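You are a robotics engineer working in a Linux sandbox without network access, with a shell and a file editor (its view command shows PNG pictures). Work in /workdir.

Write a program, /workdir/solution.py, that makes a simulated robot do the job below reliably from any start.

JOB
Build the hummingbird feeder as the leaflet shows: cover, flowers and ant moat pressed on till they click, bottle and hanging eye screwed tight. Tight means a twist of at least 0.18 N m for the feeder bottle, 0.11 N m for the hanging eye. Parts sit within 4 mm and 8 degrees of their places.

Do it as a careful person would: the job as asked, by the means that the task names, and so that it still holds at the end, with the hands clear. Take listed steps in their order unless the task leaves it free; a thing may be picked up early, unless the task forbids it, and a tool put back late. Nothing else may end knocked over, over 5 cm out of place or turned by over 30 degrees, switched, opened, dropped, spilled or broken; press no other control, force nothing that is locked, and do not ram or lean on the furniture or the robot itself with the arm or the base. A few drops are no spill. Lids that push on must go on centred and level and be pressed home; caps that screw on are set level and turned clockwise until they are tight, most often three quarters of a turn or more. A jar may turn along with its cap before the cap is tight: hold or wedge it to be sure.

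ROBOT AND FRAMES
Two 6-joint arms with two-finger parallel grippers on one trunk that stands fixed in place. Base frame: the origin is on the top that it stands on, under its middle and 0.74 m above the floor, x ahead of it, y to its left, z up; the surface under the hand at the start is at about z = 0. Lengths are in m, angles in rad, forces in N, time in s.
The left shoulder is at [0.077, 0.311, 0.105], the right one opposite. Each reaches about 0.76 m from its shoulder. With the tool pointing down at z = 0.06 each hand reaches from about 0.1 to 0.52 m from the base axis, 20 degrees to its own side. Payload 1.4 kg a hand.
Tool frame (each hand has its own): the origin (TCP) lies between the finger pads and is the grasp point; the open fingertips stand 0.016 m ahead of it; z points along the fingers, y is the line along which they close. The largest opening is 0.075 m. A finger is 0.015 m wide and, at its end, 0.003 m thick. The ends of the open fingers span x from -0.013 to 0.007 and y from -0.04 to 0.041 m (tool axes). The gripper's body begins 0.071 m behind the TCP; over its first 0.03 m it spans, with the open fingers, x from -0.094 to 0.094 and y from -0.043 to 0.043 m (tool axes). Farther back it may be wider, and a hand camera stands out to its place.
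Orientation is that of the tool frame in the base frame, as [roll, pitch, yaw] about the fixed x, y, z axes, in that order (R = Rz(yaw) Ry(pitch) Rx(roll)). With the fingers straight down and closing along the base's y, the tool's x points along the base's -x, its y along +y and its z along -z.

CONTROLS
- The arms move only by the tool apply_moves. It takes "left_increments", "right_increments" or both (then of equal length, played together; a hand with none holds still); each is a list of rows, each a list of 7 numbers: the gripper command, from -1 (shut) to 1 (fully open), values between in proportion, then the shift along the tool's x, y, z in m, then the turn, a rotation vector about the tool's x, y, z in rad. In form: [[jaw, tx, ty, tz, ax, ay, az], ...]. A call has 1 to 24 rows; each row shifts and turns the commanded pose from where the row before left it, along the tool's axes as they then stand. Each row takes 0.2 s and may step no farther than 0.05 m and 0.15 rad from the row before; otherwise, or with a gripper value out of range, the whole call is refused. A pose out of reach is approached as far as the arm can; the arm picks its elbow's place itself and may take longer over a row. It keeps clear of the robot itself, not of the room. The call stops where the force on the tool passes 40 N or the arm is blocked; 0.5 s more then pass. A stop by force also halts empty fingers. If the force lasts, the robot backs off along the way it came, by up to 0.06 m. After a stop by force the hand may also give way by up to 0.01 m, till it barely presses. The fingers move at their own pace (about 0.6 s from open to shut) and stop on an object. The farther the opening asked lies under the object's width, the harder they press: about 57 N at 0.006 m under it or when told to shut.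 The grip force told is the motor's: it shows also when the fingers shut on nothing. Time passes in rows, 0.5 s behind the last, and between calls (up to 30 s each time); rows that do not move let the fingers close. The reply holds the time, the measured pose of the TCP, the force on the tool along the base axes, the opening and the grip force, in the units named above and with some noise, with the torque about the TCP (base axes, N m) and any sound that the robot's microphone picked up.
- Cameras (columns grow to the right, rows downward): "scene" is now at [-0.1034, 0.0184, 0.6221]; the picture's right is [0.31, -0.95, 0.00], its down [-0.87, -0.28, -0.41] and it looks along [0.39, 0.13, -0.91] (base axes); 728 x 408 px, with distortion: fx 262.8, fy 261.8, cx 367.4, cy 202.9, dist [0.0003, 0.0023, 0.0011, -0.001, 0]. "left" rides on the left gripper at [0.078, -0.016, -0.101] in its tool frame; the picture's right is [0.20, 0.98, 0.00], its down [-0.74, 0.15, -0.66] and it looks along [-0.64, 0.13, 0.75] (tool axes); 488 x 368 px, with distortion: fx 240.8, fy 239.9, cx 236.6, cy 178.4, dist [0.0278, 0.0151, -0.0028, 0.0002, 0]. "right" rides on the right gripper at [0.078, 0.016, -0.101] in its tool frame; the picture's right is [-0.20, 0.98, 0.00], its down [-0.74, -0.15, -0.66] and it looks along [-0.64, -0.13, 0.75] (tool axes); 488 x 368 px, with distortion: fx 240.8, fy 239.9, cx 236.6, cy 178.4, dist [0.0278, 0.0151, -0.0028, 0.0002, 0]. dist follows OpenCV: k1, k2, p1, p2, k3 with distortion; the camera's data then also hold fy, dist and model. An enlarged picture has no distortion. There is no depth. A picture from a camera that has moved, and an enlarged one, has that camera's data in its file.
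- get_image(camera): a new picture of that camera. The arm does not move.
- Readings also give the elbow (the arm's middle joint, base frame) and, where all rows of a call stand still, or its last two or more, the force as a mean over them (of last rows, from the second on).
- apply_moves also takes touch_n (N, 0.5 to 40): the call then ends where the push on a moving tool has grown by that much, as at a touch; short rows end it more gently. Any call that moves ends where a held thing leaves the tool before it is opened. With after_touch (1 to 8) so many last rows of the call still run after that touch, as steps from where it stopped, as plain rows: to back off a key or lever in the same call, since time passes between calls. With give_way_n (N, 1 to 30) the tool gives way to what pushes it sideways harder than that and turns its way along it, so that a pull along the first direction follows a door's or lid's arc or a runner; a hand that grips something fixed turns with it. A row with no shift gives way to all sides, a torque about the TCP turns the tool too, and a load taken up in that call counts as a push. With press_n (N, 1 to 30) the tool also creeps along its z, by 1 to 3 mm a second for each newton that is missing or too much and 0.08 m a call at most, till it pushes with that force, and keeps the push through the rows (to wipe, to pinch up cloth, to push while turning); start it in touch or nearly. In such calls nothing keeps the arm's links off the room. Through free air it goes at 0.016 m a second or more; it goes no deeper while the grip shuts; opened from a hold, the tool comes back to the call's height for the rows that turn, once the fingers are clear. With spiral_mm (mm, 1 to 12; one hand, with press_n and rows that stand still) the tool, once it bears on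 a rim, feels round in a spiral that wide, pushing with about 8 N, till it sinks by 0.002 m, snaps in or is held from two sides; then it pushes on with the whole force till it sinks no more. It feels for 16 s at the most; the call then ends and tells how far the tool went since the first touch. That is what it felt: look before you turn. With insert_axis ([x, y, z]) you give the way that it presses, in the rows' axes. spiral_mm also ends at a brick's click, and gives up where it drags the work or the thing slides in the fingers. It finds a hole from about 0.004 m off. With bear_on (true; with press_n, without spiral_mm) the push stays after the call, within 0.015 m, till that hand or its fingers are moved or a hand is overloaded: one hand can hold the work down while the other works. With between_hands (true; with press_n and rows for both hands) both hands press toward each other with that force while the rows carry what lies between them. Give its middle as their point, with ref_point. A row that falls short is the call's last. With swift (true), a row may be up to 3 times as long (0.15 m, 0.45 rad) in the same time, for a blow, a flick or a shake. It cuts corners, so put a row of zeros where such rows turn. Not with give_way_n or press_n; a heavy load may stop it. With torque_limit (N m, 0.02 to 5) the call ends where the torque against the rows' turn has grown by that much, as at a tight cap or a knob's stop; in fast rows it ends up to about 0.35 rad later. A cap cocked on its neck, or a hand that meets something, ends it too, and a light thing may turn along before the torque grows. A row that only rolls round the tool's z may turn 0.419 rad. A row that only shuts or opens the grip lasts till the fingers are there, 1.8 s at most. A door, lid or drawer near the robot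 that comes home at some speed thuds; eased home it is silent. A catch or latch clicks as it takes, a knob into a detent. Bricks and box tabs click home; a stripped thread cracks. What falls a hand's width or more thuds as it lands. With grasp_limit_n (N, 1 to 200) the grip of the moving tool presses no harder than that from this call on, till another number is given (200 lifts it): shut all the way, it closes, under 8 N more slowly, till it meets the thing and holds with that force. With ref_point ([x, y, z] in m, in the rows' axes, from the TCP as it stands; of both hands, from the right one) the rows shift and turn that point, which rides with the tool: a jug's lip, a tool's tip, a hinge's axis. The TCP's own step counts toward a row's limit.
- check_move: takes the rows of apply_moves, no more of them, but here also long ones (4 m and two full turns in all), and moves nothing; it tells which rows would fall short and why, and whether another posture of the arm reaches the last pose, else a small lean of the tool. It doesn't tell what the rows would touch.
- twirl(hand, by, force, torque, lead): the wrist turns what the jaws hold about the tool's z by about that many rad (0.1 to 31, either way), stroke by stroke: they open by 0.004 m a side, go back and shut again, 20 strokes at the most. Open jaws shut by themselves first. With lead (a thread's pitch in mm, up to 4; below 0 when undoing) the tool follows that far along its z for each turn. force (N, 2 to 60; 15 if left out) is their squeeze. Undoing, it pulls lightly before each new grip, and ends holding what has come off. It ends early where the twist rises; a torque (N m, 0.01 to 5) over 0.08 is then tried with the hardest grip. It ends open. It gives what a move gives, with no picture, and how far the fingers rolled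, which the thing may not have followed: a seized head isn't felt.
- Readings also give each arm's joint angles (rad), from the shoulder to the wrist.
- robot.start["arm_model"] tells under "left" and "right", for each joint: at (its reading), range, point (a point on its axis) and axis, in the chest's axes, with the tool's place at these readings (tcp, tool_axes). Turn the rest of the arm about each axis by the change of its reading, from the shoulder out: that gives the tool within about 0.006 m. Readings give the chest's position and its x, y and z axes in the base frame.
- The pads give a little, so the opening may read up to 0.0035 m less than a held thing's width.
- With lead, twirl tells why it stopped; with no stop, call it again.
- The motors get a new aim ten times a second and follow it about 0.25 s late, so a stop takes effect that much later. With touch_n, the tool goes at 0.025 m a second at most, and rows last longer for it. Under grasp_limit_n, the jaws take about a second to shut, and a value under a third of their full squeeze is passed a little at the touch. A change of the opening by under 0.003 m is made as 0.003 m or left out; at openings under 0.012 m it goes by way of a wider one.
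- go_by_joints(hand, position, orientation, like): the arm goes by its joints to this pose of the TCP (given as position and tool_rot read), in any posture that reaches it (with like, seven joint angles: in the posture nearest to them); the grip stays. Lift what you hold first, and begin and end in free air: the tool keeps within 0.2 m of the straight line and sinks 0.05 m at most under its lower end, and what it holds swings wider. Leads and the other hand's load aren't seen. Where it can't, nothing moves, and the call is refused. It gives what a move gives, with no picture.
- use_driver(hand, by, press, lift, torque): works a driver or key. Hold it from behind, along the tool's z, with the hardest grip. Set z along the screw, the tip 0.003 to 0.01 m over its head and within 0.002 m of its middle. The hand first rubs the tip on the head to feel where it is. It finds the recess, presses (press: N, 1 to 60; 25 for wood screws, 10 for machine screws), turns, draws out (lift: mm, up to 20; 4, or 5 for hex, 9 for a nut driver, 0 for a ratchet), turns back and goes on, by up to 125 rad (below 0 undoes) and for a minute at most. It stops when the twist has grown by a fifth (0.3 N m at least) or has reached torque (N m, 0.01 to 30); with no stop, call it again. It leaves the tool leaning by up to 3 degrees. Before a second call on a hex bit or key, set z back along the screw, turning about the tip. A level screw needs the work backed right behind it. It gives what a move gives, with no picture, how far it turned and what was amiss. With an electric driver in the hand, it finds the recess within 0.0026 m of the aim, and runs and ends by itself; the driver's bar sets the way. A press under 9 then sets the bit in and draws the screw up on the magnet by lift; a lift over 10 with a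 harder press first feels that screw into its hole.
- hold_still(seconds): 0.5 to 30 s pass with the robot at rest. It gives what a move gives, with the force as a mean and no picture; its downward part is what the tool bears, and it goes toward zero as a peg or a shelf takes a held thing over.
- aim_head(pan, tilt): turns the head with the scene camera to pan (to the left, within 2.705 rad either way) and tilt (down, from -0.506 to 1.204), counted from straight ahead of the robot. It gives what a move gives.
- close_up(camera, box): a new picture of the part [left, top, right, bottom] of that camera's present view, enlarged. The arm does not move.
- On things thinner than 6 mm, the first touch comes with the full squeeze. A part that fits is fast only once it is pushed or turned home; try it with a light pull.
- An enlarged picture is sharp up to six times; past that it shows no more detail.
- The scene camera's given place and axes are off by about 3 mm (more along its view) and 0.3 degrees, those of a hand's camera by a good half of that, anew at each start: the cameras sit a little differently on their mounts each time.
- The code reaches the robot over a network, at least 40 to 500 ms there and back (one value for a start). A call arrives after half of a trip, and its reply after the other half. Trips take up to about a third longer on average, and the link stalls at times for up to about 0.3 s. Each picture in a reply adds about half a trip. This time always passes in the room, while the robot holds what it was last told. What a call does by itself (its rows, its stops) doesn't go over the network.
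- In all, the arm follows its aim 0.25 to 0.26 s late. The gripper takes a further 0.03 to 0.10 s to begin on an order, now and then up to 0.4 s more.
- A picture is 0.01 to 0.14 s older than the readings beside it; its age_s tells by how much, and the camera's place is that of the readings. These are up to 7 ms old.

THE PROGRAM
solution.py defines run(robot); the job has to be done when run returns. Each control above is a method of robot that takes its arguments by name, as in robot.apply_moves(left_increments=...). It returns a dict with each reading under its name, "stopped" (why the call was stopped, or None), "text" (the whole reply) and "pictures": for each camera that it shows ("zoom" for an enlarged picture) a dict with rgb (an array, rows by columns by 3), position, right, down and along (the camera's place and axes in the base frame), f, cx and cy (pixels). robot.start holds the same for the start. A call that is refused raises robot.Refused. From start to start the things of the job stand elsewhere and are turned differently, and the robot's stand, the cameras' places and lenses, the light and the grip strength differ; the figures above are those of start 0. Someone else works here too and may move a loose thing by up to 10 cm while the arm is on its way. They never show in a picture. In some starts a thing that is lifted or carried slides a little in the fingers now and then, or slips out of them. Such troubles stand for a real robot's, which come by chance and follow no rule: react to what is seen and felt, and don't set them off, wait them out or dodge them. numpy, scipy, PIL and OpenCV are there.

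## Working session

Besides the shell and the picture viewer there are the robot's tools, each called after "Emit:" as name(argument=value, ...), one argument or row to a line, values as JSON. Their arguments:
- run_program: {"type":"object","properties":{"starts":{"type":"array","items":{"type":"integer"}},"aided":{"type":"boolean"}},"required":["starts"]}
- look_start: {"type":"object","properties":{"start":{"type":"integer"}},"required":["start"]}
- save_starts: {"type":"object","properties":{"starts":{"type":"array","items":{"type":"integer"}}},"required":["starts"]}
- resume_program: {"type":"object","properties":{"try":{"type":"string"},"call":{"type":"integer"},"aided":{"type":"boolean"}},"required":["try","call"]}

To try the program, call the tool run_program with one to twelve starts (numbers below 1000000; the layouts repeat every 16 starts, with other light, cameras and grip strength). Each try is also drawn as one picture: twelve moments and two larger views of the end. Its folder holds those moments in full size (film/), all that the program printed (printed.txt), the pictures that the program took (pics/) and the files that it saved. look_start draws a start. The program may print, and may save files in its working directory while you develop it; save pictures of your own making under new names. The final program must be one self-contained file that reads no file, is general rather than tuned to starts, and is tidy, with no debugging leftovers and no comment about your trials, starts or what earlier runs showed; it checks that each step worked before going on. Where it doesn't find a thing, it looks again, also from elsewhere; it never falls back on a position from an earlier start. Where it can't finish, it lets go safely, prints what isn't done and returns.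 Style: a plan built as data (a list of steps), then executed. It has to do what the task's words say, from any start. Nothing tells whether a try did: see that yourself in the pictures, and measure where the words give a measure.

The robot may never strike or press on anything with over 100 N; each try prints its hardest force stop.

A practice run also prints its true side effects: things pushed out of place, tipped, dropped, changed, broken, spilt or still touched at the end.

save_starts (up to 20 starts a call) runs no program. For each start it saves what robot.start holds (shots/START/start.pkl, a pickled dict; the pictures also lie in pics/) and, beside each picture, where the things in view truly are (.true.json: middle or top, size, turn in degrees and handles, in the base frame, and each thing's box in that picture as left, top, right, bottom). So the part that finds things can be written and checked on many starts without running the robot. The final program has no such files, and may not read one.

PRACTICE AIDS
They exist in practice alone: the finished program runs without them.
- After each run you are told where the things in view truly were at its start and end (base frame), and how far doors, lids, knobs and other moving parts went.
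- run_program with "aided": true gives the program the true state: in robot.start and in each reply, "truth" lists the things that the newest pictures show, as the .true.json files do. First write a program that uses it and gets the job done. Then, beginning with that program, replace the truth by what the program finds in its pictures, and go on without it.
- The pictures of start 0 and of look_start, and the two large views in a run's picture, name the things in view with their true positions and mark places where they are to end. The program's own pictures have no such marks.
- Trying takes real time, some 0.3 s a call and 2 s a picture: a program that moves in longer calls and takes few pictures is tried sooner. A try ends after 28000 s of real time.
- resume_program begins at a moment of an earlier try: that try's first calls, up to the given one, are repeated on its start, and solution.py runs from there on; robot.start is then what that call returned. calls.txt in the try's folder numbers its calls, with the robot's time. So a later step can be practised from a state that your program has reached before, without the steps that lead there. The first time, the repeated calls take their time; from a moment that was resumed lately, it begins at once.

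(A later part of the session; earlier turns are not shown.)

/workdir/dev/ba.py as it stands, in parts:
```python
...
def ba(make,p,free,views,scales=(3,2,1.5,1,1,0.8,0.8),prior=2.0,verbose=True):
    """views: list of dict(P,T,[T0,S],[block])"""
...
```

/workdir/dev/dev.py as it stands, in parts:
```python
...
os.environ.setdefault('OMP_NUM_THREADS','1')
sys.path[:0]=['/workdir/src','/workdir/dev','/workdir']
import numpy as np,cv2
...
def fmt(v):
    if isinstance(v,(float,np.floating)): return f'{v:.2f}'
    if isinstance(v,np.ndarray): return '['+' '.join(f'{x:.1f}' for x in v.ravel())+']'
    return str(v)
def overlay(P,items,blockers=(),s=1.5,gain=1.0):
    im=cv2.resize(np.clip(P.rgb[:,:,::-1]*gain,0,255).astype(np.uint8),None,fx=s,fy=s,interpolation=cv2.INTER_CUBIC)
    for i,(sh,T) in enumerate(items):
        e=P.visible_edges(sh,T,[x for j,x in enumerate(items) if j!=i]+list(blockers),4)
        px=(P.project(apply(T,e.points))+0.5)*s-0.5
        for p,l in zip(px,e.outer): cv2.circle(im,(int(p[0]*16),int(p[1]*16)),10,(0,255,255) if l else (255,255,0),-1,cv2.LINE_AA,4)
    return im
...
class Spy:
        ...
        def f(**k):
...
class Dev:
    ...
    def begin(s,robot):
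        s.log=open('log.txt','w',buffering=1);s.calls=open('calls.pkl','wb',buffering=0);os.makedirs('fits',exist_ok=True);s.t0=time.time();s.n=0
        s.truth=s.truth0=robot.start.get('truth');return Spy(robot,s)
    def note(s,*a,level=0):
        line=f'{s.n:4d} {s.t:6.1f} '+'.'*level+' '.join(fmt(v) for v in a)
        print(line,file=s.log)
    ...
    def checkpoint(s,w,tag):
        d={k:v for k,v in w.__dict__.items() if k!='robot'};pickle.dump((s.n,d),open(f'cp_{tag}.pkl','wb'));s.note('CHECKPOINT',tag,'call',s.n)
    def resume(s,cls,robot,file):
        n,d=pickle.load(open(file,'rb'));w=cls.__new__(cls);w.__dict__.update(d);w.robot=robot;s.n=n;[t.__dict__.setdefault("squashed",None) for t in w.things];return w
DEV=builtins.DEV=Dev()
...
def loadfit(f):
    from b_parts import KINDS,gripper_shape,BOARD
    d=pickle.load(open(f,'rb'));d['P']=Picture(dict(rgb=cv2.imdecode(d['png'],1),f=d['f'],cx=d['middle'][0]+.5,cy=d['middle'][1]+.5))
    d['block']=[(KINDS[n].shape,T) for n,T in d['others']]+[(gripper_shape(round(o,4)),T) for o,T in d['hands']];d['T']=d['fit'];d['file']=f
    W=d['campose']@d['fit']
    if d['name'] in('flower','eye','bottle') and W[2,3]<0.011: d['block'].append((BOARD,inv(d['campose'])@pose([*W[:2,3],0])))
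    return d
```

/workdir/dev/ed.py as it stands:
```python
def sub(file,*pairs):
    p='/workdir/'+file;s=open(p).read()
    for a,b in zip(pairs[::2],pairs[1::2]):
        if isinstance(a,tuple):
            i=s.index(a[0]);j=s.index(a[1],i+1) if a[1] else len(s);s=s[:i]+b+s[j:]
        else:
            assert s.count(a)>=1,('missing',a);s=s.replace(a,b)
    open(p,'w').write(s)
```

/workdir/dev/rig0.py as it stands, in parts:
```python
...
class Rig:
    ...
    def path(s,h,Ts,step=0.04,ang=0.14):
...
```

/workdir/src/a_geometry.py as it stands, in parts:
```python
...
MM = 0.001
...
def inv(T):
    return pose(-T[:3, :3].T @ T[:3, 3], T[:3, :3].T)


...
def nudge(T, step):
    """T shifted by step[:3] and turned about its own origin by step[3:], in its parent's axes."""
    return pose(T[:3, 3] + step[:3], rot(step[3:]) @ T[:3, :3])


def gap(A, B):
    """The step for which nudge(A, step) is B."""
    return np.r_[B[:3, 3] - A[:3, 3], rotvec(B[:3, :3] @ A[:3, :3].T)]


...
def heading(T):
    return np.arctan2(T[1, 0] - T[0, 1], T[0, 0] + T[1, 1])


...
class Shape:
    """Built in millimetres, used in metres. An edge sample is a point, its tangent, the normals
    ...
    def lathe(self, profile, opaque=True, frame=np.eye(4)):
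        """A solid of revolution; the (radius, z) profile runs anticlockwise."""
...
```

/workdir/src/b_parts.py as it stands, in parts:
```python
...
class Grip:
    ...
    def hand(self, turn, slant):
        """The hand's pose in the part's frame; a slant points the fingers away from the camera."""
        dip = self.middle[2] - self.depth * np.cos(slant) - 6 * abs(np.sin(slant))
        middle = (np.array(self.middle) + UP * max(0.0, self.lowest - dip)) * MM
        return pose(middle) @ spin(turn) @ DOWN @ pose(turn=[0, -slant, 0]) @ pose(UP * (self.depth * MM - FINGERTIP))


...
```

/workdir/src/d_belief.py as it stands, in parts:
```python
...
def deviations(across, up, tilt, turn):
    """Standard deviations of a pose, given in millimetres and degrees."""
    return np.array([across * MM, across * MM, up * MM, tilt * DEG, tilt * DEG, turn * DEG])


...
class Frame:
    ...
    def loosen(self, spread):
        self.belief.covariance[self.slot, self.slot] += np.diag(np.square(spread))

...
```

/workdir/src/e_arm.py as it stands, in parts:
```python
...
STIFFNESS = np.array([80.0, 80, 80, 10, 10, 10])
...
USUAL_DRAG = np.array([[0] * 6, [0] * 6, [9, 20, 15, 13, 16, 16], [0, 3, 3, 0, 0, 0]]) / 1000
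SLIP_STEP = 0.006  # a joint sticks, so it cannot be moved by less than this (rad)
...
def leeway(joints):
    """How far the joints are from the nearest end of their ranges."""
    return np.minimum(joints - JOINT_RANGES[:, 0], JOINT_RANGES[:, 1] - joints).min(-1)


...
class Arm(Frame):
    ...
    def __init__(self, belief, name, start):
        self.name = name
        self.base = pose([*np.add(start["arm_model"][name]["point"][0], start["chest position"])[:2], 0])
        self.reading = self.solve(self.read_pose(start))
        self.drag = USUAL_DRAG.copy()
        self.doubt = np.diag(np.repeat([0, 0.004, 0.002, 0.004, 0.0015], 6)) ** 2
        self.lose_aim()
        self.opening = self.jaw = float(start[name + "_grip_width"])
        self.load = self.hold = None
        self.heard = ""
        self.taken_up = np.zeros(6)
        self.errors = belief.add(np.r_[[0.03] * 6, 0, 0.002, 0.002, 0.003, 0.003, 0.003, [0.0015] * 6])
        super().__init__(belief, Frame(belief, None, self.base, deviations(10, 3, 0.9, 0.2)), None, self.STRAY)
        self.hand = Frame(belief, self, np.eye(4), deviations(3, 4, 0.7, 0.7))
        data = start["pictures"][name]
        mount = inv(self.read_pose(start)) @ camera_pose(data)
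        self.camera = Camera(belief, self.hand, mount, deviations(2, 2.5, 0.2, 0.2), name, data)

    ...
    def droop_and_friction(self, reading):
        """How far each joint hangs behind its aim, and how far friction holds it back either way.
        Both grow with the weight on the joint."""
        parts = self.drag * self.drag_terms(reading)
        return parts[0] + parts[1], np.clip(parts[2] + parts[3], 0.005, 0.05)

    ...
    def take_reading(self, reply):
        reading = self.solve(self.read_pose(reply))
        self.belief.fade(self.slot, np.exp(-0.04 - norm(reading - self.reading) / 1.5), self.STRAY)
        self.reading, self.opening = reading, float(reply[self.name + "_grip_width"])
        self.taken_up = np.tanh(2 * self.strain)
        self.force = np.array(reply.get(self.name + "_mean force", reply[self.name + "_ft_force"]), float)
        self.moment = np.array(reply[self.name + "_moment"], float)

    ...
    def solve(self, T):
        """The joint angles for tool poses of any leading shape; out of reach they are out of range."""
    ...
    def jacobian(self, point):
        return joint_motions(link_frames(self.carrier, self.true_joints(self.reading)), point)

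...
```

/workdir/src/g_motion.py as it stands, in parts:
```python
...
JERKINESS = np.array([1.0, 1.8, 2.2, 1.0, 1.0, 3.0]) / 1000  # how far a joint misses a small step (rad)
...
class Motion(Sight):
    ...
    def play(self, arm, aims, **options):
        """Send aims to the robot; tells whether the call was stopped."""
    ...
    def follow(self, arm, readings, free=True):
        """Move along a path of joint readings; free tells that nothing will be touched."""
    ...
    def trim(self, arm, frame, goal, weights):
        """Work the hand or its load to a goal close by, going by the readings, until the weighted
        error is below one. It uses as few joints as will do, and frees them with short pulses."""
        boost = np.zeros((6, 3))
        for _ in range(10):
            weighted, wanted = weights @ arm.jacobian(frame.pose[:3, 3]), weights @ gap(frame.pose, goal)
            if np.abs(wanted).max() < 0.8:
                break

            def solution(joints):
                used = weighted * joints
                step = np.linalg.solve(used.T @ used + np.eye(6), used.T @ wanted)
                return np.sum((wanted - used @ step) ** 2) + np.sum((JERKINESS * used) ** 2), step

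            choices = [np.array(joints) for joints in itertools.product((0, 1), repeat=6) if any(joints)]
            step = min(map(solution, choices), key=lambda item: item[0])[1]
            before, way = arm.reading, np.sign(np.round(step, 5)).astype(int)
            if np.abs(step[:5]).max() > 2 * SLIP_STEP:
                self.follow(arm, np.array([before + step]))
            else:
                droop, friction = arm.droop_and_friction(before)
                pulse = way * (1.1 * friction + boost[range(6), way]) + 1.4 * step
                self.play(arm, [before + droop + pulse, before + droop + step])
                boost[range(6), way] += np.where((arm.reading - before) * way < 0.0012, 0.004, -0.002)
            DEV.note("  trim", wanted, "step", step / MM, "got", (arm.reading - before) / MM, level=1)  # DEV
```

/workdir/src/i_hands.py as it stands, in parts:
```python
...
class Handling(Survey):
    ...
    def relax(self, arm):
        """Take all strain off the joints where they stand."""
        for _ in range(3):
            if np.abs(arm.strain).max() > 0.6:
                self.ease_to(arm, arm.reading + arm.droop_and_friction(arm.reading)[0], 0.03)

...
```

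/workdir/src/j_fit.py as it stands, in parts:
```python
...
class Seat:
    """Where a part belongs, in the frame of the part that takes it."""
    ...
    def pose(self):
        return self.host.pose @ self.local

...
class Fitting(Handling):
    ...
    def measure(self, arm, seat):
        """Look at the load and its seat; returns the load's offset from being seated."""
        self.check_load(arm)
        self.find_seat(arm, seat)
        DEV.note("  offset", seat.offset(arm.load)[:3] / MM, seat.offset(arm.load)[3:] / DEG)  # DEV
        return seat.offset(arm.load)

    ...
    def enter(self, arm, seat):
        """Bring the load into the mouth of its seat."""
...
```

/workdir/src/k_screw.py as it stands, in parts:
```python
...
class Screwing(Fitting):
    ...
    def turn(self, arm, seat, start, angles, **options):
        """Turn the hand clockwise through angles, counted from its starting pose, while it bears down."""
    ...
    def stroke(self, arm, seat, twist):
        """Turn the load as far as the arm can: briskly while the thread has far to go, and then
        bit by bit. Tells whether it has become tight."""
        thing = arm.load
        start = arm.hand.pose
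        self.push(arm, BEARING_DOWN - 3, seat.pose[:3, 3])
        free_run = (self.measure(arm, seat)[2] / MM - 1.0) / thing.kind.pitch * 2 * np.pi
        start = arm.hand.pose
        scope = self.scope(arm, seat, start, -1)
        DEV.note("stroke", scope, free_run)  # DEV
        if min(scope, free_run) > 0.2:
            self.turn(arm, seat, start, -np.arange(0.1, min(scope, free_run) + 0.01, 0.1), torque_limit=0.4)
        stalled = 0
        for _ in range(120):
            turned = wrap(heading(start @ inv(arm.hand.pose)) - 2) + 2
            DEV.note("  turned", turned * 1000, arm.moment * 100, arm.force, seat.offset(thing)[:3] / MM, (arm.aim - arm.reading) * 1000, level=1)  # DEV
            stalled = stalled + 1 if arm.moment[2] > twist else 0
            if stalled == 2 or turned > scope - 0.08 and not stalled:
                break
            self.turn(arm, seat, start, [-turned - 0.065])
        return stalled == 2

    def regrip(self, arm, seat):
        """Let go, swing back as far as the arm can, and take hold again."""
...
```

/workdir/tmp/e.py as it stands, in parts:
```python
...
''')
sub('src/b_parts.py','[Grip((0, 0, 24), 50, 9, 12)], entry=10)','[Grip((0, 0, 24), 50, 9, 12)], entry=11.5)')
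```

View /workdir/tmp/b.png

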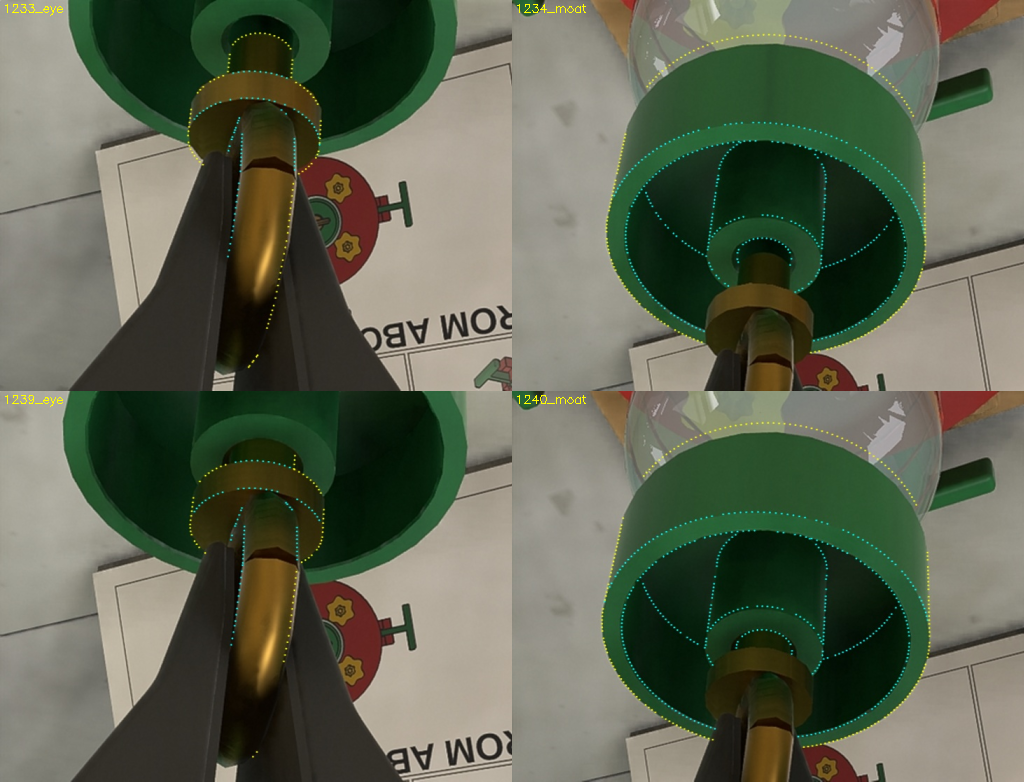

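```bash
cd /workdir && grep 'trim' runs/024_start0/log.txt | cut -c1-170 | head -40; cat dev/ba.py
```

```text
1188 1484.6 .  trim [-1.6 0.6 0.2 -1.9 -3.3 -0.0] step [-6.8 -87.4 79.8 -64.9 -5.3 0.0] got [-1.9 -94.9 87.9 -68.0 -5.2 0.2]
1189 1485.6 .  trim [0.4 -1.0 0.1 0.1 0.2 0.0] step [-4.6 4.0 -6.6 0.0 0.0 0.0] got [2.7 1.8 -0.2 0.3 0.4 -1.1]
1190 1486.7 .  trim [0.2 -1.2 0.1 0.2 0.2 -0.0] step [-6.9 3.2 -6.4 0.0 0.0 0.0] got [1.5 1.5 -4.1 -0.3 1.7 1.4]
1191 1487.7 .  trim [-0.4 -0.9 0.0 0.2 0.1 -0.0] step [-7.5 0.0 0.0 -1.0 0.0 0.0] got [1.5 -0.1 0.1 0.0 1.2 0.5]
1192 1488.7 .  trim [-0.4 -1.0 0.0 0.2 0.1 -0.0] step [-10.3 0.0 0.0 -1.2 -2.7 0.0] got [-5.8 -0.6 -0.1 -3.5 -1.3 -2.5]
1199 1494.1 .  trim [-0.9 1.7 0.4 -0.3 -0.7 -0.0] step [0.0 -4.1 0.0 2.3 0.0 6.9] got [0.2 -0.2 -1.4 1.0 0.8 6.7]
1200 1495.1 .  trim [-0.9 2.0 0.4 -0.4 -0.7 0.1] step [0.0 -4.0 0.0 2.5 0.0 8.0] got [0.4 -4.0 0.4 -0.2 0.2 5.0]
1201 1496.1 .  trim [-1.4 1.1 -0.1 -0.5 -0.6 0.1] step [0.0 0.0 0.0 2.4 0.0 0.0] got [0.2 0.2 0.3 -0.4 0.1 0.2]
1202 1497.1 .  trim [-1.7 1.0 -0.0 -0.5 -0.6 0.1] step [0.0 0.0 0.0 2.7 0.0 0.0] got [3.3 -0.3 0.2 -0.1 -0.7 -1.6]
1203 1498.3 .  trim [-3.6 -1.9 -0.1 -0.5 -0.6 0.0] step [0.0 0.0 0.0 2.6 7.1 0.0] got [-0.7 0.5 -1.1 2.7 4.7 -0.6]
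1204 1499.4 .  trim [-0.3 0.7 -0.1 -0.4 -0.9 0.1] step [0.0 0.0 0.0 0.0 0.0 3.0] got [0.6 -1.6 1.4 -1.8 0.2 0.5]
1205 1500.4 .  trim [-1.0 0.3 -0.2 -0.3 -0.8 0.1] step [0.0 0.0 0.0 1.4 0.0 0.0] got [-0.3 1.5 -1.7 2.1 -0.5 -1.2]
1206 1501.4 .  trim [-0.5 0.3 -0.1 -0.4 -0.9 0.1] step [0.0 0.9 0.0 0.0 0.0 0.0] got [0.2 0.0 0.8 -0.8 0.1 0.2]
1207 1502.4 .  trim [-0.9 0.0 -0.1 -0.3 -0.9 0.1] step [0.0 0.0 0.0 0.0 0.0 -3.0] got [4.7 -0.7 0.7 0.0 1.9 -0.3]
1208 1503.4 .  trim [-2.5 -3.2 -0.1 -0.2 -0.9 0.0] step [-6.2 0.0 0.0 0.0 0.0 0.0] got [-0.1 0.4 -0.8 0.5 0.7 1.7]
1211 1505.3 .  trim [-2.4 -2.7 -0.1 -0.3 -0.9 -0.0] step [-5.5 0.0 0.0 0.0 0.0 0.0] got [0.0 -0.1 0.5 -0.4 0.0 0.0]
1212 1506.3 .  trim [-2.4 -2.7 -0.0 -0.3 -0.9 -0.0] step [-5.5 0.0 0.0 0.0 0.0 0.0] got [0.0 0.0 0.0 0.0 0.0 0.0]
1213 1507.3 .  trim [-2.4 -2.7 -0.1 -0.3 -0.9 -0.0] step [-5.6 0.0 0.0 0.0 0.0 0.0] got [0.3 -0.2 0.2 0.1 0.1 0.3]
1214 1508.3 .  trim [-2.6 -3.1 -0.1 -0.3 -0.9 -0.0] step [-6.2 0.0 0.0 0.0 0.0 0.0] got [0.0 0.0 0.0 0.0 0.0 0.0]
1215 1509.3 .  trim [-2.6 -3.2 -0.1 -0.3 -0.9 -0.0] step [-6.4 0.0 0.0 0.0 0.0 0.0] got [-0.9 0.1 -0.1 -0.1 -0.3 -0.8]
1216 1510.4 .  trim [-2.4 -2.7 -0.1 -0.3 -0.9 -0.0] step [-5.5 0.0 0.0 0.0 0.0 0.0] got [-2.1 0.1 -0.5 0.5 0.7 1.7]
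1217 1511.4 .  trim [-1.3 -1.2 -0.1 -0.3 -0.9 0.0] step [-2.6 0.0 0.0 0.0 0.0 0.0] got [-0.3 0.2 -0.2 -0.1 -0.1 -0.3]
1218 1512.4 .  trim [-1.2 -0.7 -0.1 -0.3 -0.9 0.0] step [0.0 0.0 0.0 0.0 2.5 0.0] got [0.7 -0.2 0.2 -0.1 -0.5 -1.2]
1219 1513.4 .  trim [-1.3 -0.9 -0.1 -0.3 -0.9 0.0] step [0.0 0.0 0.0 0.0 2.9 0.0] got [2.4 0.0 -0.2 0.3 7.2 0.4]
1220 1514.5 .  trim [-0.4 0.3 -0.2 0.1 -1.2 0.0] step [-7.2 0.0 0.0 0.0 0.0 34.1] got [-1.5 -1.6 1.9 -2.2 1.3 35.4]
1223 1516.3 .  trim [-2.0 -1.6 -0.1 -0.4 -0.6 -0.0] step [0.0 0.0 0.0 0.0 0.0 -17.2] got [2.8 0.6 0.2 0.1 -1.3 -2.9]
1224 1517.3 .  trim [-2.8 -3.3 0.1 -0.4 -0.6 -0.0] step [-6.6 0.0 0.0 0.0 0.0 0.0] got [-0.2 -0.8 1.3 -1.5 0.4 0.7]
1225 1518.3 .  trim [-3.2 -3.5 0.1 -0.3 -0.6 -0.0] step [-7.2 0.0 0.0 0.0 0.0 0.0] got [-0.7 1.1 -1.6 1.5 1.1 0.3]
1226 1519.3 .  trim [-2.6 -2.9 0.1 -0.4 -0.7 -0.0] step [-5.9 0.0 0.0 0.0 0.0 0.0] got [0.3 -0.0 0.4 -0.5 -1.3 -0.6]
1227 1520.4 .  trim [-3.3 -3.5 0.1 -0.4 -0.6 -0.0] step [-7.3 0.0 0.0 0.0 0.0 0.0] got [-1.4 -0.0 0.1 -0.1 -0.6 -1.3]
1228 1521.4 .  trim [-2.9 -2.8 0.1 -0.4 -0.6 -0.0] step [-6.0 0.0 0.0 0.0 0.0 0.0] got [-0.4 0.4 -1.6 1.3 0.6 1.5]
1229 1522.4 .  trim [-2.8 -2.5 -0.1 -0.4 -0.7 -0.0] step [-5.6 0.0 0.0 1.1 0.0 0.0] got [-1.4 -0.2 0.6 -0.5 -0.6 -1.3]
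1230 1523.4 .  trim [-2.3 -1.6 -0.0 -0.4 -0.6 -0.0] step [0.0 0.0 0.0 1.4 5.3 0.0] got [2.0 -1.2 1.4 -0.8 5.8 1.9]
1231 1524.4 .  trim [-1.1 -0.3 -0.0 -0.1 -0.7 0.0] step [0.0 0.0 0.0 0.0 0.0 -5.9] got [0.0 0.2 -0.1 -0.2 -0.8 -1.8]
1232 1525.4 .  trim [-1.0 0.0 -0.0 -0.2 -0.7 -0.0] step [0.0 0.0 0.0 1.1 0.0 -3.4] got [-0.2 -0.3 0.3 0.0 -0.1 -0.2]
from viz import *
def ba(make,p,free,views,scales=(3,2,1.5,1,1,0.8,0.8),prior=2.0,verbose=True):
    """views: list of dict(P,T,[T0,S],[block])"""
    p=dict(p);p0=dict(p);n=len(free)
    for sc in scales:
        cache={}
        D=[]
        for v in views:
            a=v.get('arg',())
            if a not in cache:
                sh=make(p,*a);shs=[]
                for k in free:
                    for d in (1e-3,-1e-3):
                        q=dict(p);q[k]+=d;s2=make(q,*a)
                        if len(s2.edges)==len(sh.edges):break
                    shs.append((s2,d))
                cache[a]=sh,shs
            sh,shs=cache[a]
            T=v['T'];DD=[]
            for P in [v['P']]+v.get('more',[]):
                e=P.visible_edges(sh,T,v.get('block',()))
                if len(e.rows)<3: continue
                px,nr,J=P.trace(T,e);eye=inv(T)[:3,3]
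                G=np.array([((P.project(apply(T,s2.outline(eye,e.rows)[1]))-px)*nr).sum(1)/d for s2,d in shs]).T.reshape(len(px),n)
                G[np.abs(G)>200]=0
                off,st=P.crossings(sh,e,px,nr,int(2*sc+5));DD.append((np.hstack([J,G]),off,st))
            D.append([np.vstack(x) for x in zip(*DD)])
        N=6*len(views)+n;x=np.zeros(N)
        for it in range(6):
            H=np.zeros((N,N));b=np.zeros(N)
            for i,(v,(J,off,st)) in enumerate(zip(views,D)):
                ix=np.r_[6*i:6*i+6,N-n:N]
                r=off-(J@x[ix])[:,None];l=st*np.exp(-.5*(r/sc)**2);shr=l/(l.sum(1,keepdims=True)+.2)
                H[np.ix_(ix,ix)]+=(J.T*shr.sum(1))@J/sc**2;b[ix]+=J.T@(shr*off).sum(1)/sc**2
                v['sup']=np.minimum(1,4*(st*(np.abs(r)<1.2)).max(1)).mean()
                K=np.linalg.inv(v['S']) if 'S' in v else np.eye(6)*1e2
                H[6*i:6*i+6,6*i:6*i+6]+=K;b[6*i:6*i+6]+=K@gap(v['T'],v.get('T0',v['T']))
            H[N-n:,N-n:]+=np.eye(n)/prior**2;b[N-n:]+=np.array([p0[k]-p[k] for k in free])/prior**2
            x=np.linalg.solve(H,b)
        for i,v in enumerate(views): v['T']=nudge(v['T'],x[6*i:6*i+6])
        for k,d in zip(free,x[N-n:]):p[k]+=d
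    sd=np.sqrt(np.diag(np.linalg.inv(H))[N-n:])
    if verbose:
        print(' '.join(f'{k}={p[k]:.2f}({s:.2f})' for k,s in zip(free,sd)));print('sup',np.array([v['sup'] for v in views]))
    return p
def search(P,sh,T0,S,reach,n=6,seed=0):
    rs=np.random.RandomState(seed);best=None
    for i in range(n):
        T=nudge(T0,rs.multivariate_normal(np.zeros(6),S)*(0.6 if i else 0))
        f=P.fit(sh,T0,S,reach=reach,start=T);f=P.fit(sh,T0,S,start=f.pose)
        if best is None or f.support*f.count**.3>best.support*best.count**.3:best=f
    return best
```

```bash
cd /workdir && python3 - <<'E'
import sys;sys.path.insert(0,'/workdir/dev')
from ed import sub
sub('src/e_arm.py','        self.drag = USUAL_DRAG.copy()\n','        self.drag, self.ripple = USUAL_DRAG.copy(), np.zeros(6)\n',
'        Both grow with the weight on the joint."""','        Both grow with the weight on the joint; the ripple holds only near where the joint stands."""',
'return parts[0] + parts[1], np.clip','ripple = self.ripple * np.exp(-np.abs(reading - self.reading) / 0.08)\n        return parts[0] + parts[1] + ripple, np.clip',
'        self.reading, self.opening = reading,','        self.ripple *= np.exp(-np.abs(reading - self.reading) / 0.08)\n        self.reading, self.opening = reading,')
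sub('src/g_motion.py',('        boost = np.zeros((6, 3))',''),'''        boost = np.zeros(6)
        for _ in range(8):
            weighted, wanted = weights @ arm.jacobian(frame.pose[:3, 3]), weights @ gap(frame.pose, goal)

            def solution(joints):
                used = weighted * joints
                step = np.linalg.solve(used.T @ used + np.eye(6), used.T @ wanted)
                return np.sum((wanted - used @ step) ** 2) + np.sum((JERKINESS * used) ** 2), step

            left, step = min(map(solution, itertools.product((0, 1), repeat=6)), key=lambda item: item[0])
            if np.abs(wanted).max() < 0.9 or left > wanted @ wanted - 0.7:
                break
            before, way = arm.reading, np.sign(np.round(step, 5))
            if np.abs(step).max() > 2 * SLIP_STEP:
                self.follow(arm, np.array([before + step]))
            else:
                droop, friction = arm.droop_and_friction(before)
                self.play(arm, [before + droop + way * (1.15 * friction + boost) + 1.4 * step, before + droop + step])
                moved = np.sign(arm.reading - before) * (np.abs(arm.reading - before) > 0.0017)
                boost += 0.002 * np.abs(way) * np.where(moved == way, -1, 1)
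                arm.ripple = np.clip(arm.ripple + 0.003 * (way - moved), -0.01, 0.01)
            DEV.note("  trim", wanted, "step", step / MM, "got", (arm.reading - before) / MM, level=1)  # DEV
''')
sub('dev/dev.py','for t in w.things];','for t in w.things];[a.__dict__.setdefault("ripple",np.zeros(6)) for a in w.arms];')
sub('src/k_screw.py','[-turned - 0.065]','[-turned - 0.02 - 1.25 * twist / STIFFNESS[5]]')
E
cat > tmp/a.py <<'E'
import sys;sys.path.insert(0,'/workdir/dev')
from dev import *
from k_screw import *
from ba import ba
import glob
fs=sorted(glob.glob('/workdir/runs/02[34]*/fits/*_moat.pkl'));V=[loadfit(f) for f in fs]
print([f[-13:-9] for f in fs])
V=[V[i] for i in (0,1,3,4,7,10,-9,-8,-7,-5,-1)]
def make(p):
    return Shape("green", 0.8).lathe([(6, 0), (p['r0'], 0), (p['r0'], p['z1']), (p['r1'], p['z1']),(p['r1']+.01,p['z2']),(p['r2'],p['z2']), (p['r2'], p['z3']), (p['r3'], p['z3']), (p['r3'], p['z4']), (p['r4'], p['z4']),(p['r4'], p['z5']), (p['r5'], p['z5']), (p['r5'], 20), (0, 20), (0, 12), (6, 12)])
p=dict(r0=12.5,z1=14,r1=22.5,z2=16.5,r2=25,z3=33,r3=22,z4=16,r4=9,z5=33.5,r5=4.3)
p=ba(make,p,[k for k in p if k!='r2'],V,scales=(4,3,2,1.5,1,1,.8))
ims=[overlay(v['P'],[(make(p),v['T'])],v['block'],1.2,1.6) for v in (V[0],V[4],V[7],V[8])]
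cv2.imwrite('tmp/b.png',np.vstack([np.hstack(ims[:2]),np.hstack(ims[2:])]))
E
python3 tmp/a.py
```

```text
['1090', '1092', '1094', '1097', '1100', '1101', '1105', '1106', '1110', '1111', '1114', '1123', '1124', '1127', '1128', '1131', '1141', '1142', '1145', '1146', '1149', '1155', '1158', '1161', '1162', '1169', '1174', '1187', '1194', '1198', '1210', '1222', '1234', '1237', '1240']
r0=12.95(0.03) z1=15.02(0.03) r1=24.99(0.03) z2=15.02(0.03) z3=32.04(0.03) r3=22.18(0.01) z4=15.03(0.03) r4=9.04(0.01) z5=33.07(0.03) r5=5.02(0.01)
sup [0.91 0.89 0.84 0.86 0.84 0.86 0.87 0.9  0.89 0.91 0.9 ]
```

View /workdir/tmp/b.png

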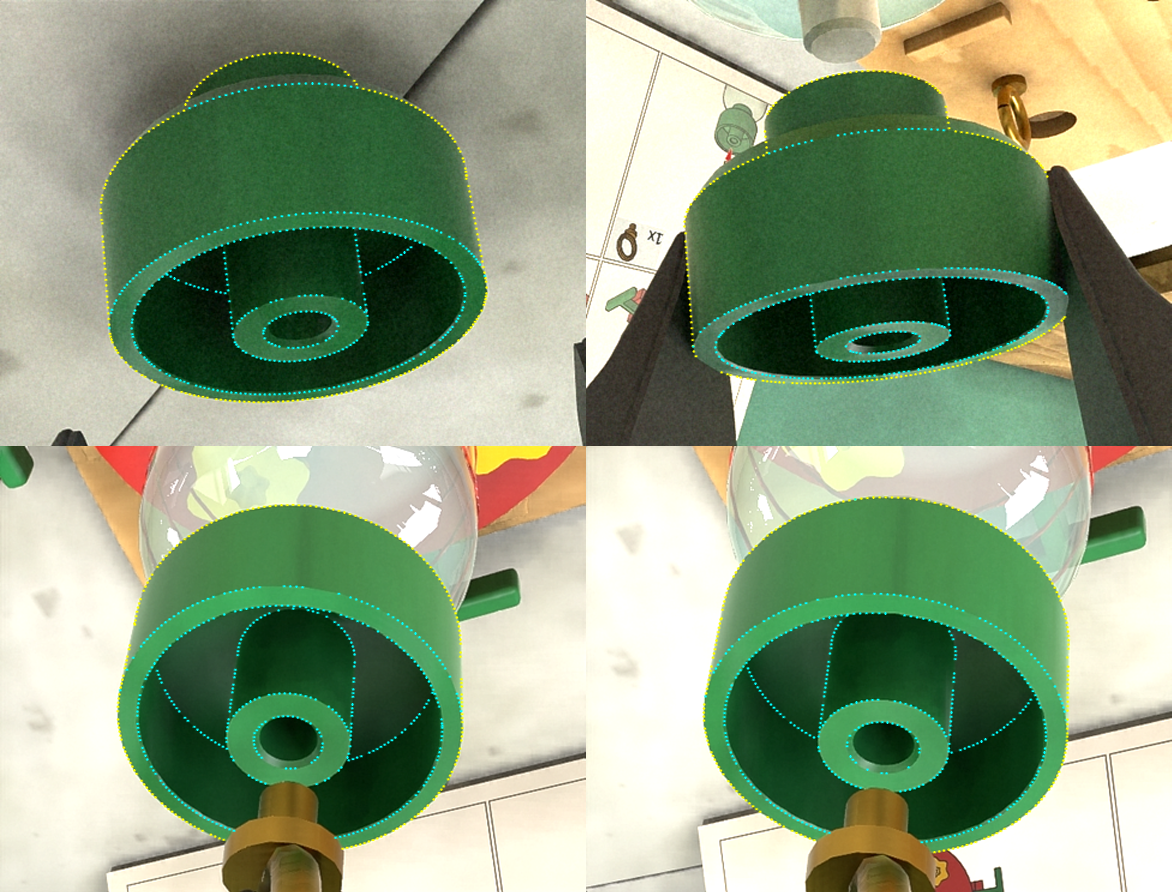

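```bash
cd /workdir && sed -i 's/^p=dict.*/p=dict(r0=13,z1=12,r1=22.5,z2=15,r2=25,z3=32,r3=22.2,z4=15,r4=9,z5=33,r5=5)/; s/(4,3,2,1.5,1,1,.8)/(2,2,1.5,1,1,.8)/' tmp/a.py && python3 tmp/a.py
```

```text
['1090', '1092', '1094', '1097', '1100', '1101', '1105', '1106', '1110', '1111', '1114', '1123', '1124', '1127', '1128', '1131', '1141', '1142', '1145', '1146', '1149', '1155', '1158', '1161', '1162', '1169', '1174', '1187', '1194', '1198', '1210', '1222', '1234', '1237', '1240']
r0=12.95(0.03) z1=11.94(0.03) r1=22.88(0.03) z2=15.03(0.03) z3=32.05(0.03) r3=22.17(0.01) z4=15.04(0.03) r4=9.04(0.01) z5=33.07(0.03) r5=5.02(0.01)
sup [0.89 0.89 0.85 0.86 0.83 0.85 0.84 0.89 0.89 0.91 0.9 ]
```

```bash
cd /workdir && python3 - <<'E'
import sys;sys.path.insert(0,'/workdir/dev')
from ed import sub
sub('src/b_parts.py',('    return Shape("green", 0.8).lathe([(6, 0)','\n\n\ndef eye'),'''    return Shape("green", 0.8).lathe([(6.3, 0), (12.95, 0), (12.95, 12), (22.9, 12), (22.9, 15), (25, 15), (25, 32),
                                      (22.2, 32), (22.2, 15), (9, 15), (9, 33), (5, 33), (4.25, 32.2), (4.25, 20),
                                      (0, 20), (0, 12), (6.3, 12)])''')
E
cat > solution.py <<'E'
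import sys;sys.path.insert(0,'/workdir/dev')
from dev import *
from k_screw import *
Z=lambda z,x=0:pose([x*MM,0,z*MM])
def run(robot):
    w=DEV.resume(Screwing,DEV.begin(robot),'/workdir/runs/024_start0/cp_overeye.pkl')
    moat=w.all('moat')[0];seat=Seat(moat,Z(23));t=w.all('eye')[0];arm=w.arms[0];T0=t.pose
    moat.loosen(deviations(.3,1,.3,1))
    for k in range(14):
        g=nudge(T0,w.random.normal(0,1,6)*deviations(1.2,0,0,0));n=DEV.n;w.trim(arm,t,g,np.diag(1/deviations(.5,2,.9,8)));print(DEV.n-n,fmt(gap(t.pose,g)[:3]/MM),end=' ')
    w.enter(arm,seat);DEV.checkpoint(w,'ineye')
    for k in range(30):
        if w.stroke(arm,seat,0.24):break
        w.regrip(arm,seat);DEV.checkpoint(w,f'g{k}')
    DEV.checkpoint(w,'tight');w.measure(arm,seat)
    start=arm.hand.pose
    for a in np.arange(0.05,0.25,0.01):
        turned=heading(start@inv(arm.hand.pose));w.turn(arm,seat,start,[-turned-a])
        DEV.note('forced',a,turned*1000,arm.moment*100,arm.force,arm.opening/MM,arm.heard)
        if 'crack' in arm.heard or leeway(arm.reading)<0.03:break
    w.relax(arm)
E
```

```text
(no output)
```

Emit:
resume_program(
  try="024_start0",
  call=1195,
)

```text
start 0: the program ran to its end; ended at 2098 s after 587 calls; force stops 0; side effects: bf eye is still touched; picture: runs/025_start0/film.png
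truly, at the start (base frame, m): float valve middle [0.293, 0.004, 0.009], turned -90.0 degrees; perch middle [0.4, -0.011, 0.005], turned 173.0 degrees; perch middle [0.342, -0.076, 0.005], turned 175.0 degrees; perch middle [0.416, -0.151, 0.005], turned -162.0 degrees; perch middle [0.321, -0.217, 0.005], turned 159.0 degrees; sealing ring middle [0.371, 0.363, 0.023], turned -96.0 degrees; feeder cover middle [0.187, -0.142, 0.014], turned -113.0 degrees; flower port middle [0.312, 0.512, 0.016], turned -96.0 degrees; flower port middle [0.306, 0.457, 0.016], turned -96.0 degrees; flower port middle [0.3, 0.403, 0.016], turned -96.0 degrees; flower port middle [0.294, 0.348, 0.016], turned -96.0 degrees; feeder bottle middle [0.384, 0.477, 0.059], turned -96.0 degrees; ant moat middle [0.287, -0.311, 0.017], turned -99.0 degrees; hanging eye middle [0.378, 0.422, 0.026], turned -96.0 degrees; parts board middle [0.349, 0.433, 0.011], turned -96.0 degrees; feeder dish middle [0.288, 0.15, 0.02], turned -90.0 degrees
truly, at the end (base frame, m): perch middle [0.367, 0.15, 0.023], turned 0.0 degrees; perch middle [0.21, 0.149, 0.023], turned 180.0 degrees; perch middle [0.289, 0.071, 0.023], turned -90.0 degrees; perch middle [0.289, 0.229, 0.023], turned 90.0 degrees; feeder cover middle [0.289, 0.149, 0.044], turned -100.0 degrees; flower port middle [0.323, 0.173, 0.041], turned 110.0 degrees; flower port middle [0.255, 0.125, 0.042], turned 171.0 degrees; flower port middle [0.265, 0.184, 0.042], turned -70.0 degrees; flower port middle [0.313, 0.115, 0.042], turned -129.0 degrees; feeder bottle middle [0.29, 0.149, 0.098], turned 48.0 degrees; ant moat middle [0.291, 0.148, 0.159], turned -55.0 degrees; hanging eye middle [0.292, 0.148, 0.188], turned 71.0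 degrees; feeder dish middle [0.289, 0.15, 0.02], turned -90.0 degrees; leaflet middle [0.565, 0.195, 0.133], turned -89.0 degrees; parts board middle [0.349, 0.433, 0.011], turned -96.0 degrees
7 [0.2 -0.3 -1.8] 8 [-0.4 0.3 0.2] 2 [0.1 -0.1 -0.2] 4 [0.0 -0.1 0.0] 6 [-0.4 0.2 -0.2] 3 [0.3 -0.1 0.1] 1 [0.2 0.3 0.4] 5 [0.4 -0.4 1.0] 4 [0.4 -0.3 1.1] 5 [0.1 0.3 0.7] 6 [0.1 0.2 -0.8] 1 [0.4 -0.1 0.4] 8 [-0.6 0.1 -0.7] 4 [-0.0 -0.1 -0.8]
```

```bash
cd /workdir && grep -v '^ *[0-9]* *[0-9.]* \.' runs/025_start0/log.txt | grep -v CHECK| cut -c1-150 | head -120
```

```text
1261 1560.1   offset [-4.1 -0.7 25.3] [-0.4 -4.3 -0.0]
1264 1563.5   offset [0.4 -0.7 11.7] [-0.1 0.3 0.0]
1264 1563.5   align [-0.8 1.3 1.5] [-0.5 -0.9 -0.0] [-0.7 1.8 0.7 -0.4 -0.7 -0.0]
1274 1573.1   offset [-0.7 -0.4 11.4] [-0.0 -0.8 0.0]
1274 1573.1   align [-0.0 0.5 1.7] [0.0 0.0 -0.0] [0.7 0.3 0.9 0.3 0.4 -0.0]
1277 1575.6   offset [0.1 0.1 5.4] [0.2 -0.6 0.0]
1280 1577.9   offset [0.1 0.0 5.3] [0.3 -0.6 -0.0]
1280 1577.9 stroke 0.95 13.40
1287 1589.4   align [-0.4 2.3 -1.0] [0.7 -0.6 -0.5] [-0.3 2.0 -0.6 0.6 -0.5 -0.2]
1289 1591.9   align [-0.5 -0.5 -0.3] [0.2 0.3 -0.1] [-0.4 -0.4 -0.2 0.2 0.3 -0.0]
1290 1593.4 gripped eye 30.40 32
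1293 1595.0   offset [-0.5 2.2 3.2] [0.5 -0.2 -0.0]
1293 1595.0 stroke 1.70 6.78
1300 1608.3   align [-0.1 2.2 2.1] [-0.1 -1.0 -0.8] [-0.1 1.8 1.1 -0.1 -0.9 -0.4]
1303 1612.2   align [-0.2 -0.0 0.3] [0.1 0.3 -0.3] [-0.2 -0.0 0.1 0.1 0.2 -0.1]
1304 1613.9 gripped eye 5.20 5.70
1307 1615.5   offset [-0.6 -0.2 4.1] [-0.3 0.4 -0.0]
1307 1615.5 stroke 1.60 9.86
1314 1629.2   align [1.2 -0.1 -2.0] [0.6 -0.4 -0.6] [1.0 -0.1 -1.3 0.5 -0.3 -0.3]
1316 1631.3   align [0.3 -0.1 -0.5] [-0.1 -0.4 -0.5] [0.3 -0.1 -0.3 -0.0 -0.3 -0.2]
1317 1632.8 gripped eye 30.40 32
1320 1634.5   offset [0.4 -2.2 2.5] [-0.4 0.0 -0.0]
1320 1634.5 stroke 1.55 4.82
1327 1647.0   align [0.6 2.6 1.6] [0.1 -0.7 -0.5] [0.5 2.2 0.8 0.1 -0.6 -0.3]
1330 1650.9   align [-0.5 -0.9 0.0] [-0.2 -0.2 -0.3] [-0.4 -0.7 0.0 -0.2 -0.2 -0.2]
1331 1652.4 gripped eye 5.20 5.70
1334 1654.0   offset [0.5 0.3 3.6] [0.3 -0.6 0.0]
1334 1654.0 stroke 1.65 8.19
1341 1667.7   align [2.6 0.6 -1.0] [1.0 0.6 -0.0] [2.1 0.5 -0.6 0.8 0.5 -0.0]
1344 1670.8   align [-0.7 -0.4 0.4] [-0.2 0.1 -0.4] [-0.6 -0.4 0.3 -0.2 0.1 -0.2]
1345 1672.2 gripped eye 30.40 32
1348 1673.9   offset [-0.4 2.1 1.9] [0.0 -0.2 -0.0]
1348 1673.9 stroke 1.65 2.87
1355 1686.6   align [1.0 2.4 1.3] [-0.5 -0.8 -0.5] [0.8 2.0 0.6 -0.4 -0.7 -0.2]
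1357 1688.9   align [-0.7 -0.5 -0.6] [0.1 0.3 -0.5] [-0.6 -0.4 -0.3 0.1 0.2 -0.3]
1358 1690.6 gripped eye 5.20 5.70
1361 1692.0   offset [-0.7 -0.2 2.8] [-0.2 0.3 0.0]
1361 1692.0 stroke 1.60 5.71
1368 1706.1   align [2.6 0.7 -1.0] [0.3 -0.4 -0.5] [2.2 0.6 -0.7 0.3 -0.3 -0.3]
1372 1710.4   align [-0.1 0.7 -0.3] [0.2 -0.3 -0.0] [-0.0 0.6 -0.2 0.2 -0.3 -0.0]
1373 1711.9 gripped eye 30.40 32
1376 1713.5   offset [0.3 -2.2 1.3] [-0.5 -0.1 -0.0]
1376 1713.5 stroke 1.60 0.92
1399 1737.6   align [-0.3 2.3 0.8] [-0.2 -0.9 -0.4] [-0.2 1.9 0.4 -0.2 -0.7 -0.2]
1401 1739.9   align [-0.2 0.4 0.5] [-0.0 0.3 -0.2] [-0.2 0.3 0.3 -0.0 0.2 -0.1]
1402 1741.4 gripped eye 4.90 5.70
1405 1742.8   offset [0.9 0.2 2.1] [0.5 -0.5 0.0]
1405 1742.8 stroke 1.65 3.52
1412 1755.8   align [2.5 1.9 -0.6] [0.2 0.1 0.2] [2.1 1.5 -0.4 0.2 0.1 0.1]
1415 1758.7   align [-0.3 0.2 -0.8] [0.2 0.1 -0.1] [-0.3 0.2 -0.5 0.2 0.1 -0.0]
1416 1760.2 gripped eye 30.40 32
1419 1761.8   offset [-0.4 2.3 0.6] [0.5 -0.0 -0.0]
1419 1761.8 stroke 1.60 -1.32
1464 1802.7   align [-0.4 2.0 2.0] [0.3 -0.7 -0.4] [-0.4 1.7 1.0 0.2 -0.6 -0.2]
1467 1805.4   align [0.1 0.3 -0.7] [0.2 -0.2 -0.3] [0.1 0.3 -0.3 0.2 -0.2 -0.2]
1468 1807.1 gripped eye 4.90 5.70
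1471 1808.7   offset [-0.8 -0.3 1.5] [-0.4 0.4 -0.0]
1471 1808.7 stroke 1.60 1.70
1477 1820.8   align [0.8 1.9 -0.0] [0.5 0.2 -0.0] [0.7 1.6 -0.0 0.4 0.1 -0.0]
1479 1823.2   align [-0.3 -0.2 -0.0] [0.2 -0.1 0.0] [-0.3 -0.1 -0.0 0.2 -0.0 0.0]
1480 1824.7 gripped eye 30.40 32
1483 1826.5   offset [0.4 -2.5 -0.0] [-0.8 0.2 -0.0]
1483 1826.5 stroke 1.60 -3.22
1528 1867.6   align [0.5 2.1 2.1] [0.3 -0.3 -0.5] [0.4 1.7 1.1 0.2 -0.2 -0.3]
1531 1871.0   align [0.5 0.7 0.0] [0.3 0.1 -0.4] [0.4 0.6 0.0 0.2 0.1 -0.2]
1532 1872.7 gripped eye 4.90 5.70
1535 1874.3   offset [0.8 0.2 1.0] [0.4 -1.0 -0.0]
1535 1874.3 stroke 1.60 0.11
1577 1912.8   align [1.4 0.9 -0.7] [1.0 0.2 0.6] [1.2 0.8 -0.5 0.9 0.1 0.3]
1579 1914.4   align [0.4 -0.1 -0.1] [0.6 0.3 0.4] [0.4 -0.1 -0.1 0.5 0.3 0.2]
1580 1915.9 gripped eye 30.40 32
1583 1917.5   offset [-0.3 2.2 -0.7] [-0.2 -0.1 0.0]
1583 1917.5 stroke 1.60 -5.36
1629 1959.4   align [0.7 3.0 1.4] [-1.2 -0.7 -0.4] [0.6 2.5 0.7 -1.0 -0.6 -0.2]
1633 1963.7   align [-1.4 -0.6 0.5] [-0.1 0.1 -0.1] [-1.2 -0.5 0.2 -0.1 0.1 -0.1]
1634 1965.4 gripped eye 5.20 5.70
1637 1967.0   offset [-0.8 -0.2 0.4] [-0.4 0.7 -0.0]
1637 1967.0 stroke 1.65 -2.04
1683 2008.6   align [1.9 0.1 -0.1] [0.9 0.1 0.2] [1.6 0.1 -0.1 0.8 0.0 0.1]
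1685 2010.7   align [-0.5 -0.3 0.5] [-0.1 -0.3 -0.2] [-0.4 -0.3 0.3 -0.1 -0.3 -0.1]
1686 2012.1 gripped eye 30.40 32
1689 2013.9   offset [0.3 -2.2 -1.2] [-0.4 0.1 0.0]
1689 2013.9 stroke 1.65 -6.90
1735 2055.6   align [0.3 2.1 2.4] [-0.5 -1.1 -0.5] [0.3 1.7 1.2 -0.4 -0.9 -0.3]
1738 2058.9   align [-0.2 -1.3 0.5] [0.0 0.1 -0.2] [-0.2 -1.1 0.3 0.0 0.0 -0.1]
1739 2060.8 gripped eye 5.20 5.70
1742 2062.4   offset [0.9 0.3 -0.4] [0.2 -0.6 0.0]
1742 2062.4 stroke 1.60 -4.33
1763 2078.8   offset [0.7 0.2 -0.4] [0.3 -0.4 0.0]
1764 2080.3 forced 0.05 0.00 [7.0 -20.0 22.0] [-3.1 -0.7 6.3] 5.20 
1765 2081.2 forced 0.06 30.70 [30.0 -12.0 28.0] [-2.9 -1.5 6.4] 5.20 
1766 2082.0 forced 0.07 73.80 [24.0 -24.0 27.0] [-3.3 -2.5 6.2] 5.20 
1767 2082.9 forced 0.08 120.27 [6.0 -8.0 24.0] [-2.6 -0.8 7.4] 5.20 
1768 2083.7 forced 0.09 174.06 [10.0 -31.0 30.0] [-2.9 -1.1 5.8] 5.20 
1769 2084.5 forced 0.10 235.38 [1.0 -20.0 29.0] [-3.8 0.8 5.6] 5.20 
1770 2085.3 forced 0.11 301.87 [-10.0 -40.0 29.0] [-4.4 -0.9 3.7] 5.20 
1771 2086.1 forced 0.12 383.38 [1.0 -35.0 52.0] [-4.1 -1.4 5.2] 5.20 
1772 2087.0 forced 0.13 453.18 [-10.0 -46.0 54.0] [-4.3 -0.3 4.8] 5.20 
1773 2087.9 forced 0.14 533.79 [-2.0 -33.0 47.0] [-4.1 0.4 4.0] 5.20 
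1774 2088.7 forced 0.15 628.19 [-17.0 -43.0 62.0] [-4.2 -0.6 4.3] 5.20 
1775 2089.5 forced 0.16 721.42 [-5.0 -49.0 74.0] [-4.8 -1.0 4.8] 5.20 
1776 2090.4 forced 0.17 814.79 [-19.0 -43.0 68.0] [-4.7 1.2 3.9] 5.20 
1777 2091.2 forced 0.18 919.83 [-6.0 -44.0 79.0] [-5.0 -0.8 3.5] 5.20 
1778 2092.0 forced 0.19 1027.12 [-9.0 -41.0 73.0] [-5.2 0.2 5.2] 5.20 
1779 2093.1 !! apply_moves None heard: pop
1779 2093.1 forced 0.20 1147.11 [3.0 -24.0 21.0] [-12.9 5.0 7.5] 5.20 pop
```

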